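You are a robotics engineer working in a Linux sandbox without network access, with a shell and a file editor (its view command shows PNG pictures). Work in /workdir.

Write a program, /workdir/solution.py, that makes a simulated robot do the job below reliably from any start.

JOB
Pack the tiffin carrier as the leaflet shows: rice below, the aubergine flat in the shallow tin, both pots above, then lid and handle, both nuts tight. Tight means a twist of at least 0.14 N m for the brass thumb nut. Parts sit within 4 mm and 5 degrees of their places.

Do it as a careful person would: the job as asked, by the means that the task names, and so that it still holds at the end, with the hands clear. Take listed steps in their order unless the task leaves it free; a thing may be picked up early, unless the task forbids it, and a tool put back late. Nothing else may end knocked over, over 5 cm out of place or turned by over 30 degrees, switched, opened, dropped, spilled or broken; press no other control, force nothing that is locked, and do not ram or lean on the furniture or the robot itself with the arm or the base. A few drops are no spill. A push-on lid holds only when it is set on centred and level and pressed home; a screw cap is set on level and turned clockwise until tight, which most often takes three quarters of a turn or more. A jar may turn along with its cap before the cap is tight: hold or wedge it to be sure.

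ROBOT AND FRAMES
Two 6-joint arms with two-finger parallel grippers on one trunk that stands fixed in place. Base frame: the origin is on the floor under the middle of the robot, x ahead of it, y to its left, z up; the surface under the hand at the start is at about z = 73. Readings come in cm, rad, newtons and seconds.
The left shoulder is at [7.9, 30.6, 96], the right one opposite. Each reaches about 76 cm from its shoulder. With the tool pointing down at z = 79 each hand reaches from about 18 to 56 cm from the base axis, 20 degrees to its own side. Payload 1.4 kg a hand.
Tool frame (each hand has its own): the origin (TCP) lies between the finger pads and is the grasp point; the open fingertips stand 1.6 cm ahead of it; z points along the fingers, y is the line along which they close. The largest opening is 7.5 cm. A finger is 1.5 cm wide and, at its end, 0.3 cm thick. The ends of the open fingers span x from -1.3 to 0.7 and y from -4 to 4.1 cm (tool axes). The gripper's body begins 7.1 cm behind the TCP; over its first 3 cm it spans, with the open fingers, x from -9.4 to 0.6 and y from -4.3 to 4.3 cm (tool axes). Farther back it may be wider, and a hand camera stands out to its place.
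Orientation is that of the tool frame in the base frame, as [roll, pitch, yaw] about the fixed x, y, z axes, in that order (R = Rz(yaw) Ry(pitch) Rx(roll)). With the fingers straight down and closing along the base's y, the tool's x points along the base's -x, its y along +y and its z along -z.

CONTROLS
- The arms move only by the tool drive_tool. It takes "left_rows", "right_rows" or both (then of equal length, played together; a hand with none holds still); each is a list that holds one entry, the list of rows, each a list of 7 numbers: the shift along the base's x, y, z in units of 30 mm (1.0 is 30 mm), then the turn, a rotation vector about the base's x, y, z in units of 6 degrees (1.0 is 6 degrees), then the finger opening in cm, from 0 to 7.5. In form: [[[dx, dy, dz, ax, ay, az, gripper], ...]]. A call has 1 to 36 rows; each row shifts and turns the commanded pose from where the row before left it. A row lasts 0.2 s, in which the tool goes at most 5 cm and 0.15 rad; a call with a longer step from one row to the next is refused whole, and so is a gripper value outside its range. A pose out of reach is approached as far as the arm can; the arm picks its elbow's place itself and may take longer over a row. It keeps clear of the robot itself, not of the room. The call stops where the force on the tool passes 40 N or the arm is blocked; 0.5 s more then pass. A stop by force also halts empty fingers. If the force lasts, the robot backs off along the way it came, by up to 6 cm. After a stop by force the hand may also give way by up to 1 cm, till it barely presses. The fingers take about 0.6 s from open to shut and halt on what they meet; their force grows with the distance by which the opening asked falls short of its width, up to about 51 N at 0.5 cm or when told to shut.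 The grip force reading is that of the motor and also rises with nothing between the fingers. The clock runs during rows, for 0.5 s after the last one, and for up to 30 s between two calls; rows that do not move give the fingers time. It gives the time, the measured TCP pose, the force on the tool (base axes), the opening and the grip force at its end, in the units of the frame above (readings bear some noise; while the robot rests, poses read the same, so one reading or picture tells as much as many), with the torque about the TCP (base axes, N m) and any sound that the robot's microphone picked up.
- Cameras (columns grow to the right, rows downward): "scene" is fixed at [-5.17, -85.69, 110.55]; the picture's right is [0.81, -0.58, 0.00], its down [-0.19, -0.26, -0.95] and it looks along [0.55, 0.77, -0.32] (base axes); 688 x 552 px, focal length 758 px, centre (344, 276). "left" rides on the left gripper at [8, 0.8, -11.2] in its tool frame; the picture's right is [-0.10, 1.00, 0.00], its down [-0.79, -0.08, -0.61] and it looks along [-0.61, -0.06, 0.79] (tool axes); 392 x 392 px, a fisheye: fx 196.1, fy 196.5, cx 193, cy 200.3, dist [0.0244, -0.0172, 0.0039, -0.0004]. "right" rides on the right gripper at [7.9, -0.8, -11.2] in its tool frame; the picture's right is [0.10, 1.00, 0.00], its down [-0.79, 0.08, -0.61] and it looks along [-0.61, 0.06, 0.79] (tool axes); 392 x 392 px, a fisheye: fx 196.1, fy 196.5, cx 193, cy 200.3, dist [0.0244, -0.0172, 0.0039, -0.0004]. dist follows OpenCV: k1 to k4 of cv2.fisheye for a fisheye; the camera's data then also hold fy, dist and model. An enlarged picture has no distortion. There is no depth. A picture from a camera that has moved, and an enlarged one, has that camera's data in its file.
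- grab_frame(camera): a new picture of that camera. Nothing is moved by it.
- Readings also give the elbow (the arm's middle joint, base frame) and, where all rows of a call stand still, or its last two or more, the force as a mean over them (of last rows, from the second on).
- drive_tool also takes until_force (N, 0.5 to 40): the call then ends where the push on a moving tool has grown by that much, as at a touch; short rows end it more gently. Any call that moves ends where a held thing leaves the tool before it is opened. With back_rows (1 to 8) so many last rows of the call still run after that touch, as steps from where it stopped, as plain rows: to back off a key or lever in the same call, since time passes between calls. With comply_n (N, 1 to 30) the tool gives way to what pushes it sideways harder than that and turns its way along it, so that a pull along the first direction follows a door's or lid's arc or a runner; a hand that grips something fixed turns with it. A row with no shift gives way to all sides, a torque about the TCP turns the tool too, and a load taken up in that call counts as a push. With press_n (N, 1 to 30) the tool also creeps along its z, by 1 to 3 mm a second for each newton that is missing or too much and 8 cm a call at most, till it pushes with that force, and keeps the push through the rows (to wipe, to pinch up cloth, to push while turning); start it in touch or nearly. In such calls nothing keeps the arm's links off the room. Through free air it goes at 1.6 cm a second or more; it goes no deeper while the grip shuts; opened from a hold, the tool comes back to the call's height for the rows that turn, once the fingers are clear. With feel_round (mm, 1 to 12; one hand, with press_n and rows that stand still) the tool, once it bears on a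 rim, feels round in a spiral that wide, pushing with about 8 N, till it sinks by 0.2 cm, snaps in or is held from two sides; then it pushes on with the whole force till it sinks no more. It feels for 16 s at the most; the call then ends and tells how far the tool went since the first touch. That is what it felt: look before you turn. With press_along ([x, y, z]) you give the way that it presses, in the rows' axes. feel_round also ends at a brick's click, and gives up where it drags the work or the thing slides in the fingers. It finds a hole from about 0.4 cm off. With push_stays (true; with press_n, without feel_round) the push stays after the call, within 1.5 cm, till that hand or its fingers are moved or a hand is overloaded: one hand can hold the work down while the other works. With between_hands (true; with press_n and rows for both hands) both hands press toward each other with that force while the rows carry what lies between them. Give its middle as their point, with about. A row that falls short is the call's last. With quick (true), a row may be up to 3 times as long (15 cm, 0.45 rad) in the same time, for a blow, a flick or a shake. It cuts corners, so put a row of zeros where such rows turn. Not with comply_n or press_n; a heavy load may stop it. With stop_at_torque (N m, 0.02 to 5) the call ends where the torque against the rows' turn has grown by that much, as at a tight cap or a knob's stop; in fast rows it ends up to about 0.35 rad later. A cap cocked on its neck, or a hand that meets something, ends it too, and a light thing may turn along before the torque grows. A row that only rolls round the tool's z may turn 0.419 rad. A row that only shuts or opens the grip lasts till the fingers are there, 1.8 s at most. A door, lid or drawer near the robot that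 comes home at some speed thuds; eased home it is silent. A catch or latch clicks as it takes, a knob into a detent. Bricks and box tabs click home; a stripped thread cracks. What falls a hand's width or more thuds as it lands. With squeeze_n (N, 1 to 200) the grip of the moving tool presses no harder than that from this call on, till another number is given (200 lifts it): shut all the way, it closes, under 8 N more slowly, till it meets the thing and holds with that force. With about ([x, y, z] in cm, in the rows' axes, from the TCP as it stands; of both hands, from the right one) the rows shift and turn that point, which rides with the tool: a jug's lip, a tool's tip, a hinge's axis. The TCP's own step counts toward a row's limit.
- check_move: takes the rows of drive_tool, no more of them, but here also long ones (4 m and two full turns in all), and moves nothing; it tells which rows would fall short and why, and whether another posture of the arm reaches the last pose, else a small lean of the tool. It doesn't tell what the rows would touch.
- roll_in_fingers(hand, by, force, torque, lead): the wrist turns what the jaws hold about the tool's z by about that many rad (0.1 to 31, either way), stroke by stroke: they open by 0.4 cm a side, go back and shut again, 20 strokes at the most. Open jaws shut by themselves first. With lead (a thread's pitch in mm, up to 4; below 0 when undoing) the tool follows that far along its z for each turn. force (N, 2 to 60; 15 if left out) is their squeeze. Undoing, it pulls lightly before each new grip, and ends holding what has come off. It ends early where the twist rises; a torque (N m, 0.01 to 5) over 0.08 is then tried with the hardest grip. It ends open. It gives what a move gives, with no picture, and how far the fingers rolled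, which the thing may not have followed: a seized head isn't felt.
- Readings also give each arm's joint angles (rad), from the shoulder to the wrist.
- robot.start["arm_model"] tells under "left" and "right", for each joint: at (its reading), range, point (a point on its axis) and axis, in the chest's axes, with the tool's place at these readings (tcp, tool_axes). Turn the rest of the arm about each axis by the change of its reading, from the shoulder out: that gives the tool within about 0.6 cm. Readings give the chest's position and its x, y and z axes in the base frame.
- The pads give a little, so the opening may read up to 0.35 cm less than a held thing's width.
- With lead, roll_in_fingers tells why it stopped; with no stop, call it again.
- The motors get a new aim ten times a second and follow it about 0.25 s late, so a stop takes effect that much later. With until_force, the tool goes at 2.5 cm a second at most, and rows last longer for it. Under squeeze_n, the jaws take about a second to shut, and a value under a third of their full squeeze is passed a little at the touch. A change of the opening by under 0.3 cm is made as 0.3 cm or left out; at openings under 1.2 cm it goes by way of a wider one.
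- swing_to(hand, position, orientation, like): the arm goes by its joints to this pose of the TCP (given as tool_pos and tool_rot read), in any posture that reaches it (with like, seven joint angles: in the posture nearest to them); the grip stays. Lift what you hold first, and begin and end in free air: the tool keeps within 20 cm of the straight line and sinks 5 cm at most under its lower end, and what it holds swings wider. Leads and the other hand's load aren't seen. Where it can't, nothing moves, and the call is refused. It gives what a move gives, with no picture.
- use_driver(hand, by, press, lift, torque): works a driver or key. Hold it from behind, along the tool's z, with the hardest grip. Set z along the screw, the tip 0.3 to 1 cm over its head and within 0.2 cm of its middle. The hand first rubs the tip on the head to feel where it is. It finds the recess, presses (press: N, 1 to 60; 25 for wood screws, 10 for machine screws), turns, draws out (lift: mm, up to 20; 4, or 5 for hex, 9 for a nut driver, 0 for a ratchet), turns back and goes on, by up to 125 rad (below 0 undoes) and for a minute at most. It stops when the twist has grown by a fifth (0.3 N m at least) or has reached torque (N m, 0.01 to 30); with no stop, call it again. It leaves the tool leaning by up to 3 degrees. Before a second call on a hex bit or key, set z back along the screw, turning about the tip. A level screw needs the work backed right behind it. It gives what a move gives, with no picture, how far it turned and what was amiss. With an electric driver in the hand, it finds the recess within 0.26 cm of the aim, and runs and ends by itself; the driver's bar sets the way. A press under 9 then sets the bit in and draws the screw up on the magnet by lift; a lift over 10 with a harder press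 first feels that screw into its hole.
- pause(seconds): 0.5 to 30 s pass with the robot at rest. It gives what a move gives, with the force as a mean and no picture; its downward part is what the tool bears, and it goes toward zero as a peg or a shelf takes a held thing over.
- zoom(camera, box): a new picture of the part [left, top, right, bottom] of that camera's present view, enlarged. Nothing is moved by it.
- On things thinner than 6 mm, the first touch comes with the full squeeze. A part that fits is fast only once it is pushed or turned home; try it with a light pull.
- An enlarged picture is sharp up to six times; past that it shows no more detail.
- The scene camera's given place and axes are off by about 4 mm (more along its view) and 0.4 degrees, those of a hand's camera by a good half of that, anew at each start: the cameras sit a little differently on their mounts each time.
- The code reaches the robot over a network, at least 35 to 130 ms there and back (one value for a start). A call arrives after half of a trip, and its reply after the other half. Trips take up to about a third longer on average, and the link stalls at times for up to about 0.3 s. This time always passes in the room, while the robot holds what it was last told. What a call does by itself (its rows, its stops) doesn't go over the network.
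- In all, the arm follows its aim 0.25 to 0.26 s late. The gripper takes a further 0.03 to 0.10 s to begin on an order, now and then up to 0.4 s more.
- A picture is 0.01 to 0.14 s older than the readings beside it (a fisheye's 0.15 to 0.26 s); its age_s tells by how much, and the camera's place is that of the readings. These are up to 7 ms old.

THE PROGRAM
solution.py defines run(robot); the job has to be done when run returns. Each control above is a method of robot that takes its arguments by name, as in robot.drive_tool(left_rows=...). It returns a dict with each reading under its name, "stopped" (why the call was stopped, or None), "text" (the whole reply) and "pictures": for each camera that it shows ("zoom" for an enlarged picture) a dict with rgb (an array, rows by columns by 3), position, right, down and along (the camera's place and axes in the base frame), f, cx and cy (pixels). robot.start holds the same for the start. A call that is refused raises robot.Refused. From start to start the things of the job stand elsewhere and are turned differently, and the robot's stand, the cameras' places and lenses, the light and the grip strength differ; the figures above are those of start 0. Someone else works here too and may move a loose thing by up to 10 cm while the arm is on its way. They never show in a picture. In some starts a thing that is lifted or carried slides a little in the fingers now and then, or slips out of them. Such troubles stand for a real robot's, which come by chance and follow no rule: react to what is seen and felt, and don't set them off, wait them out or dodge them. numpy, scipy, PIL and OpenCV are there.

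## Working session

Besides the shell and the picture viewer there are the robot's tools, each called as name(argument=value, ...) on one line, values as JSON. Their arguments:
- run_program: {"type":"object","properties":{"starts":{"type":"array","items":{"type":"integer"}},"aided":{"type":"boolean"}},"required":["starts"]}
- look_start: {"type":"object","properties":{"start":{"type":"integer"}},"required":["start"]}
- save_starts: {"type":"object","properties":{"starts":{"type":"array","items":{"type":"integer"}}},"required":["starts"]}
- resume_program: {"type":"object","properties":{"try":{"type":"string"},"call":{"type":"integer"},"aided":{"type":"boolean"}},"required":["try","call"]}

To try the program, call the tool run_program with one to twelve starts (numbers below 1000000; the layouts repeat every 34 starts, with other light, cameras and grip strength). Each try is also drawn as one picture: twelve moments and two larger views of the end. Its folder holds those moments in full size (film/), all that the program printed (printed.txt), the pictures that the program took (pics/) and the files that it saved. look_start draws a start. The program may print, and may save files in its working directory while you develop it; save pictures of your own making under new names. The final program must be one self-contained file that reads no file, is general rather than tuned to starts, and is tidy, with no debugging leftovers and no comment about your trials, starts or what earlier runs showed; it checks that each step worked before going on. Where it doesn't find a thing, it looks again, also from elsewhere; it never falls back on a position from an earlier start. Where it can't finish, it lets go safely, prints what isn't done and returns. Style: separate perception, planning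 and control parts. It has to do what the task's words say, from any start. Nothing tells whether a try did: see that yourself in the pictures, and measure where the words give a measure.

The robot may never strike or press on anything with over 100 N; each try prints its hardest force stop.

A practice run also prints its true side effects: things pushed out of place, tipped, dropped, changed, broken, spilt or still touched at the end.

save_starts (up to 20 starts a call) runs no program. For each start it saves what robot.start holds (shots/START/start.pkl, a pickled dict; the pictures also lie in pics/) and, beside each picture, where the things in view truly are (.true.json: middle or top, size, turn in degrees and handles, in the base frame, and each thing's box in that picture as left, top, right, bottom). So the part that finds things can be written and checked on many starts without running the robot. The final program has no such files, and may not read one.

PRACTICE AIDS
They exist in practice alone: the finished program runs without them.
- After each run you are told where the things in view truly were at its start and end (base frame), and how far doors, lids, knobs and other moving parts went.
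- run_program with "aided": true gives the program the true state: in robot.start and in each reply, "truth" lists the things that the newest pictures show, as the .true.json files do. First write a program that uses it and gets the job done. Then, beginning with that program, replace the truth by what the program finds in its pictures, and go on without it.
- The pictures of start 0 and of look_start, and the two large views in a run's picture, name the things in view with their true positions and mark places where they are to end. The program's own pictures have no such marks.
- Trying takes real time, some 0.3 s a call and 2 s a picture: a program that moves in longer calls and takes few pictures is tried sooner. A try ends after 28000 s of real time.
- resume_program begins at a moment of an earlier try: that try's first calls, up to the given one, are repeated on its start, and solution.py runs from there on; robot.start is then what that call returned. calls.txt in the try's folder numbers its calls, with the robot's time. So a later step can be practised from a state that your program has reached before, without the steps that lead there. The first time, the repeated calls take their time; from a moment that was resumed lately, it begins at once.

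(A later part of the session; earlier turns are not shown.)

View /workdir/pics/m.jpg

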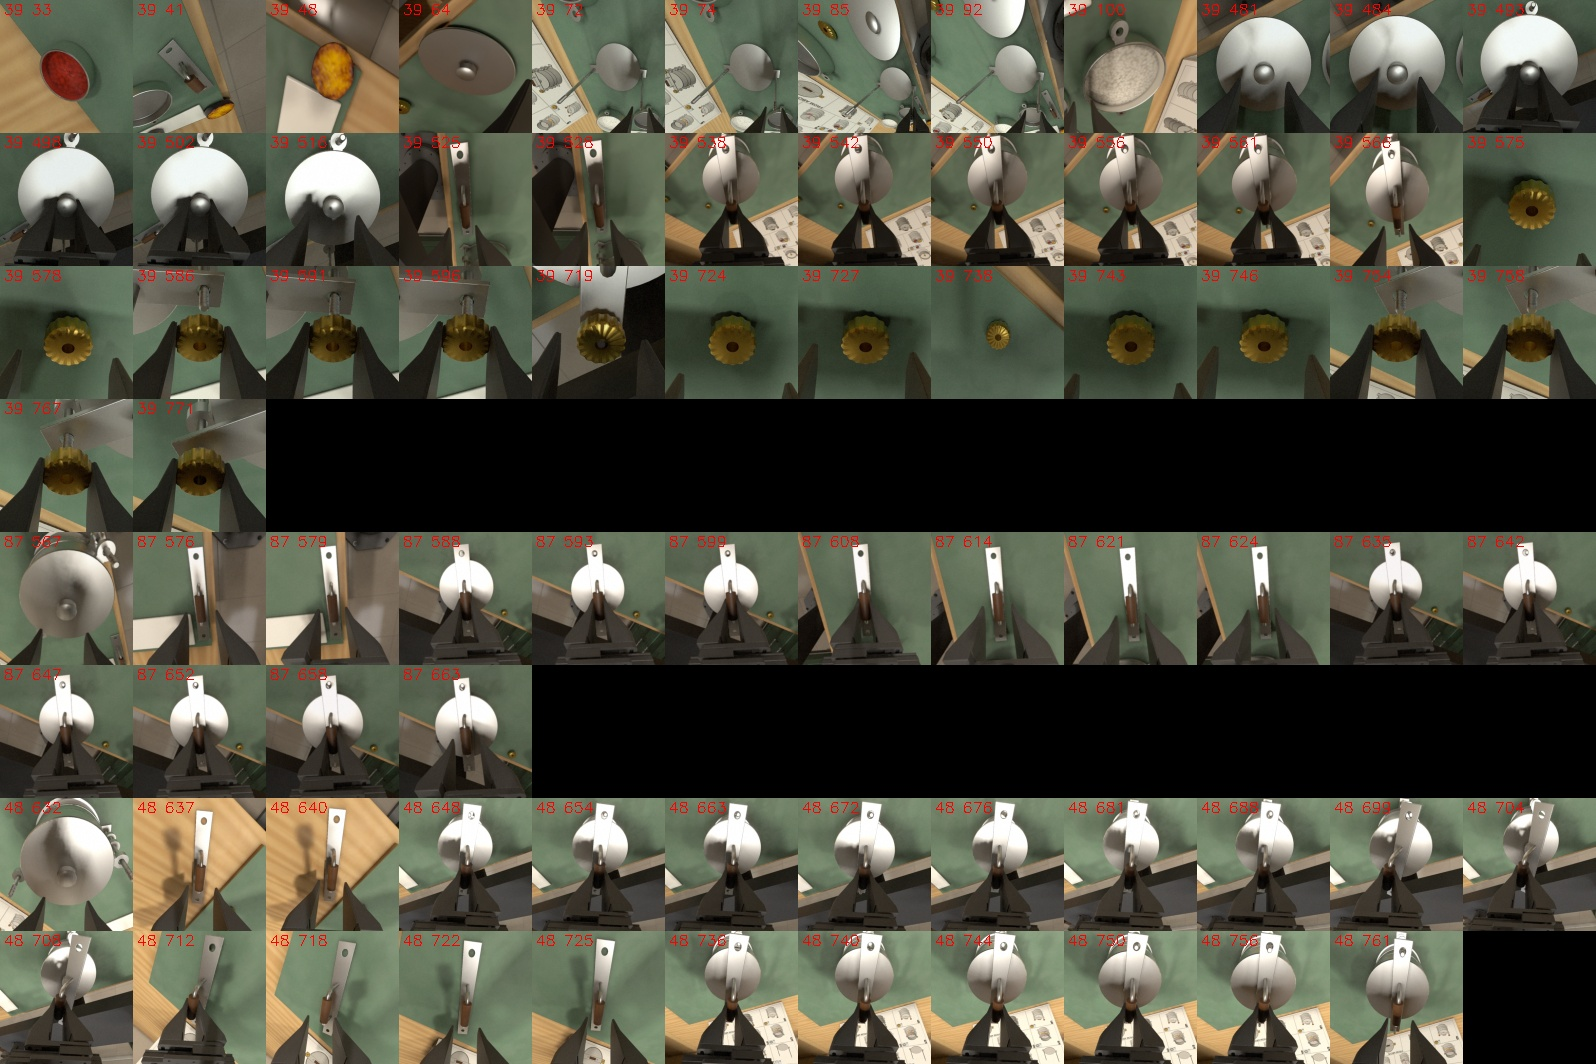

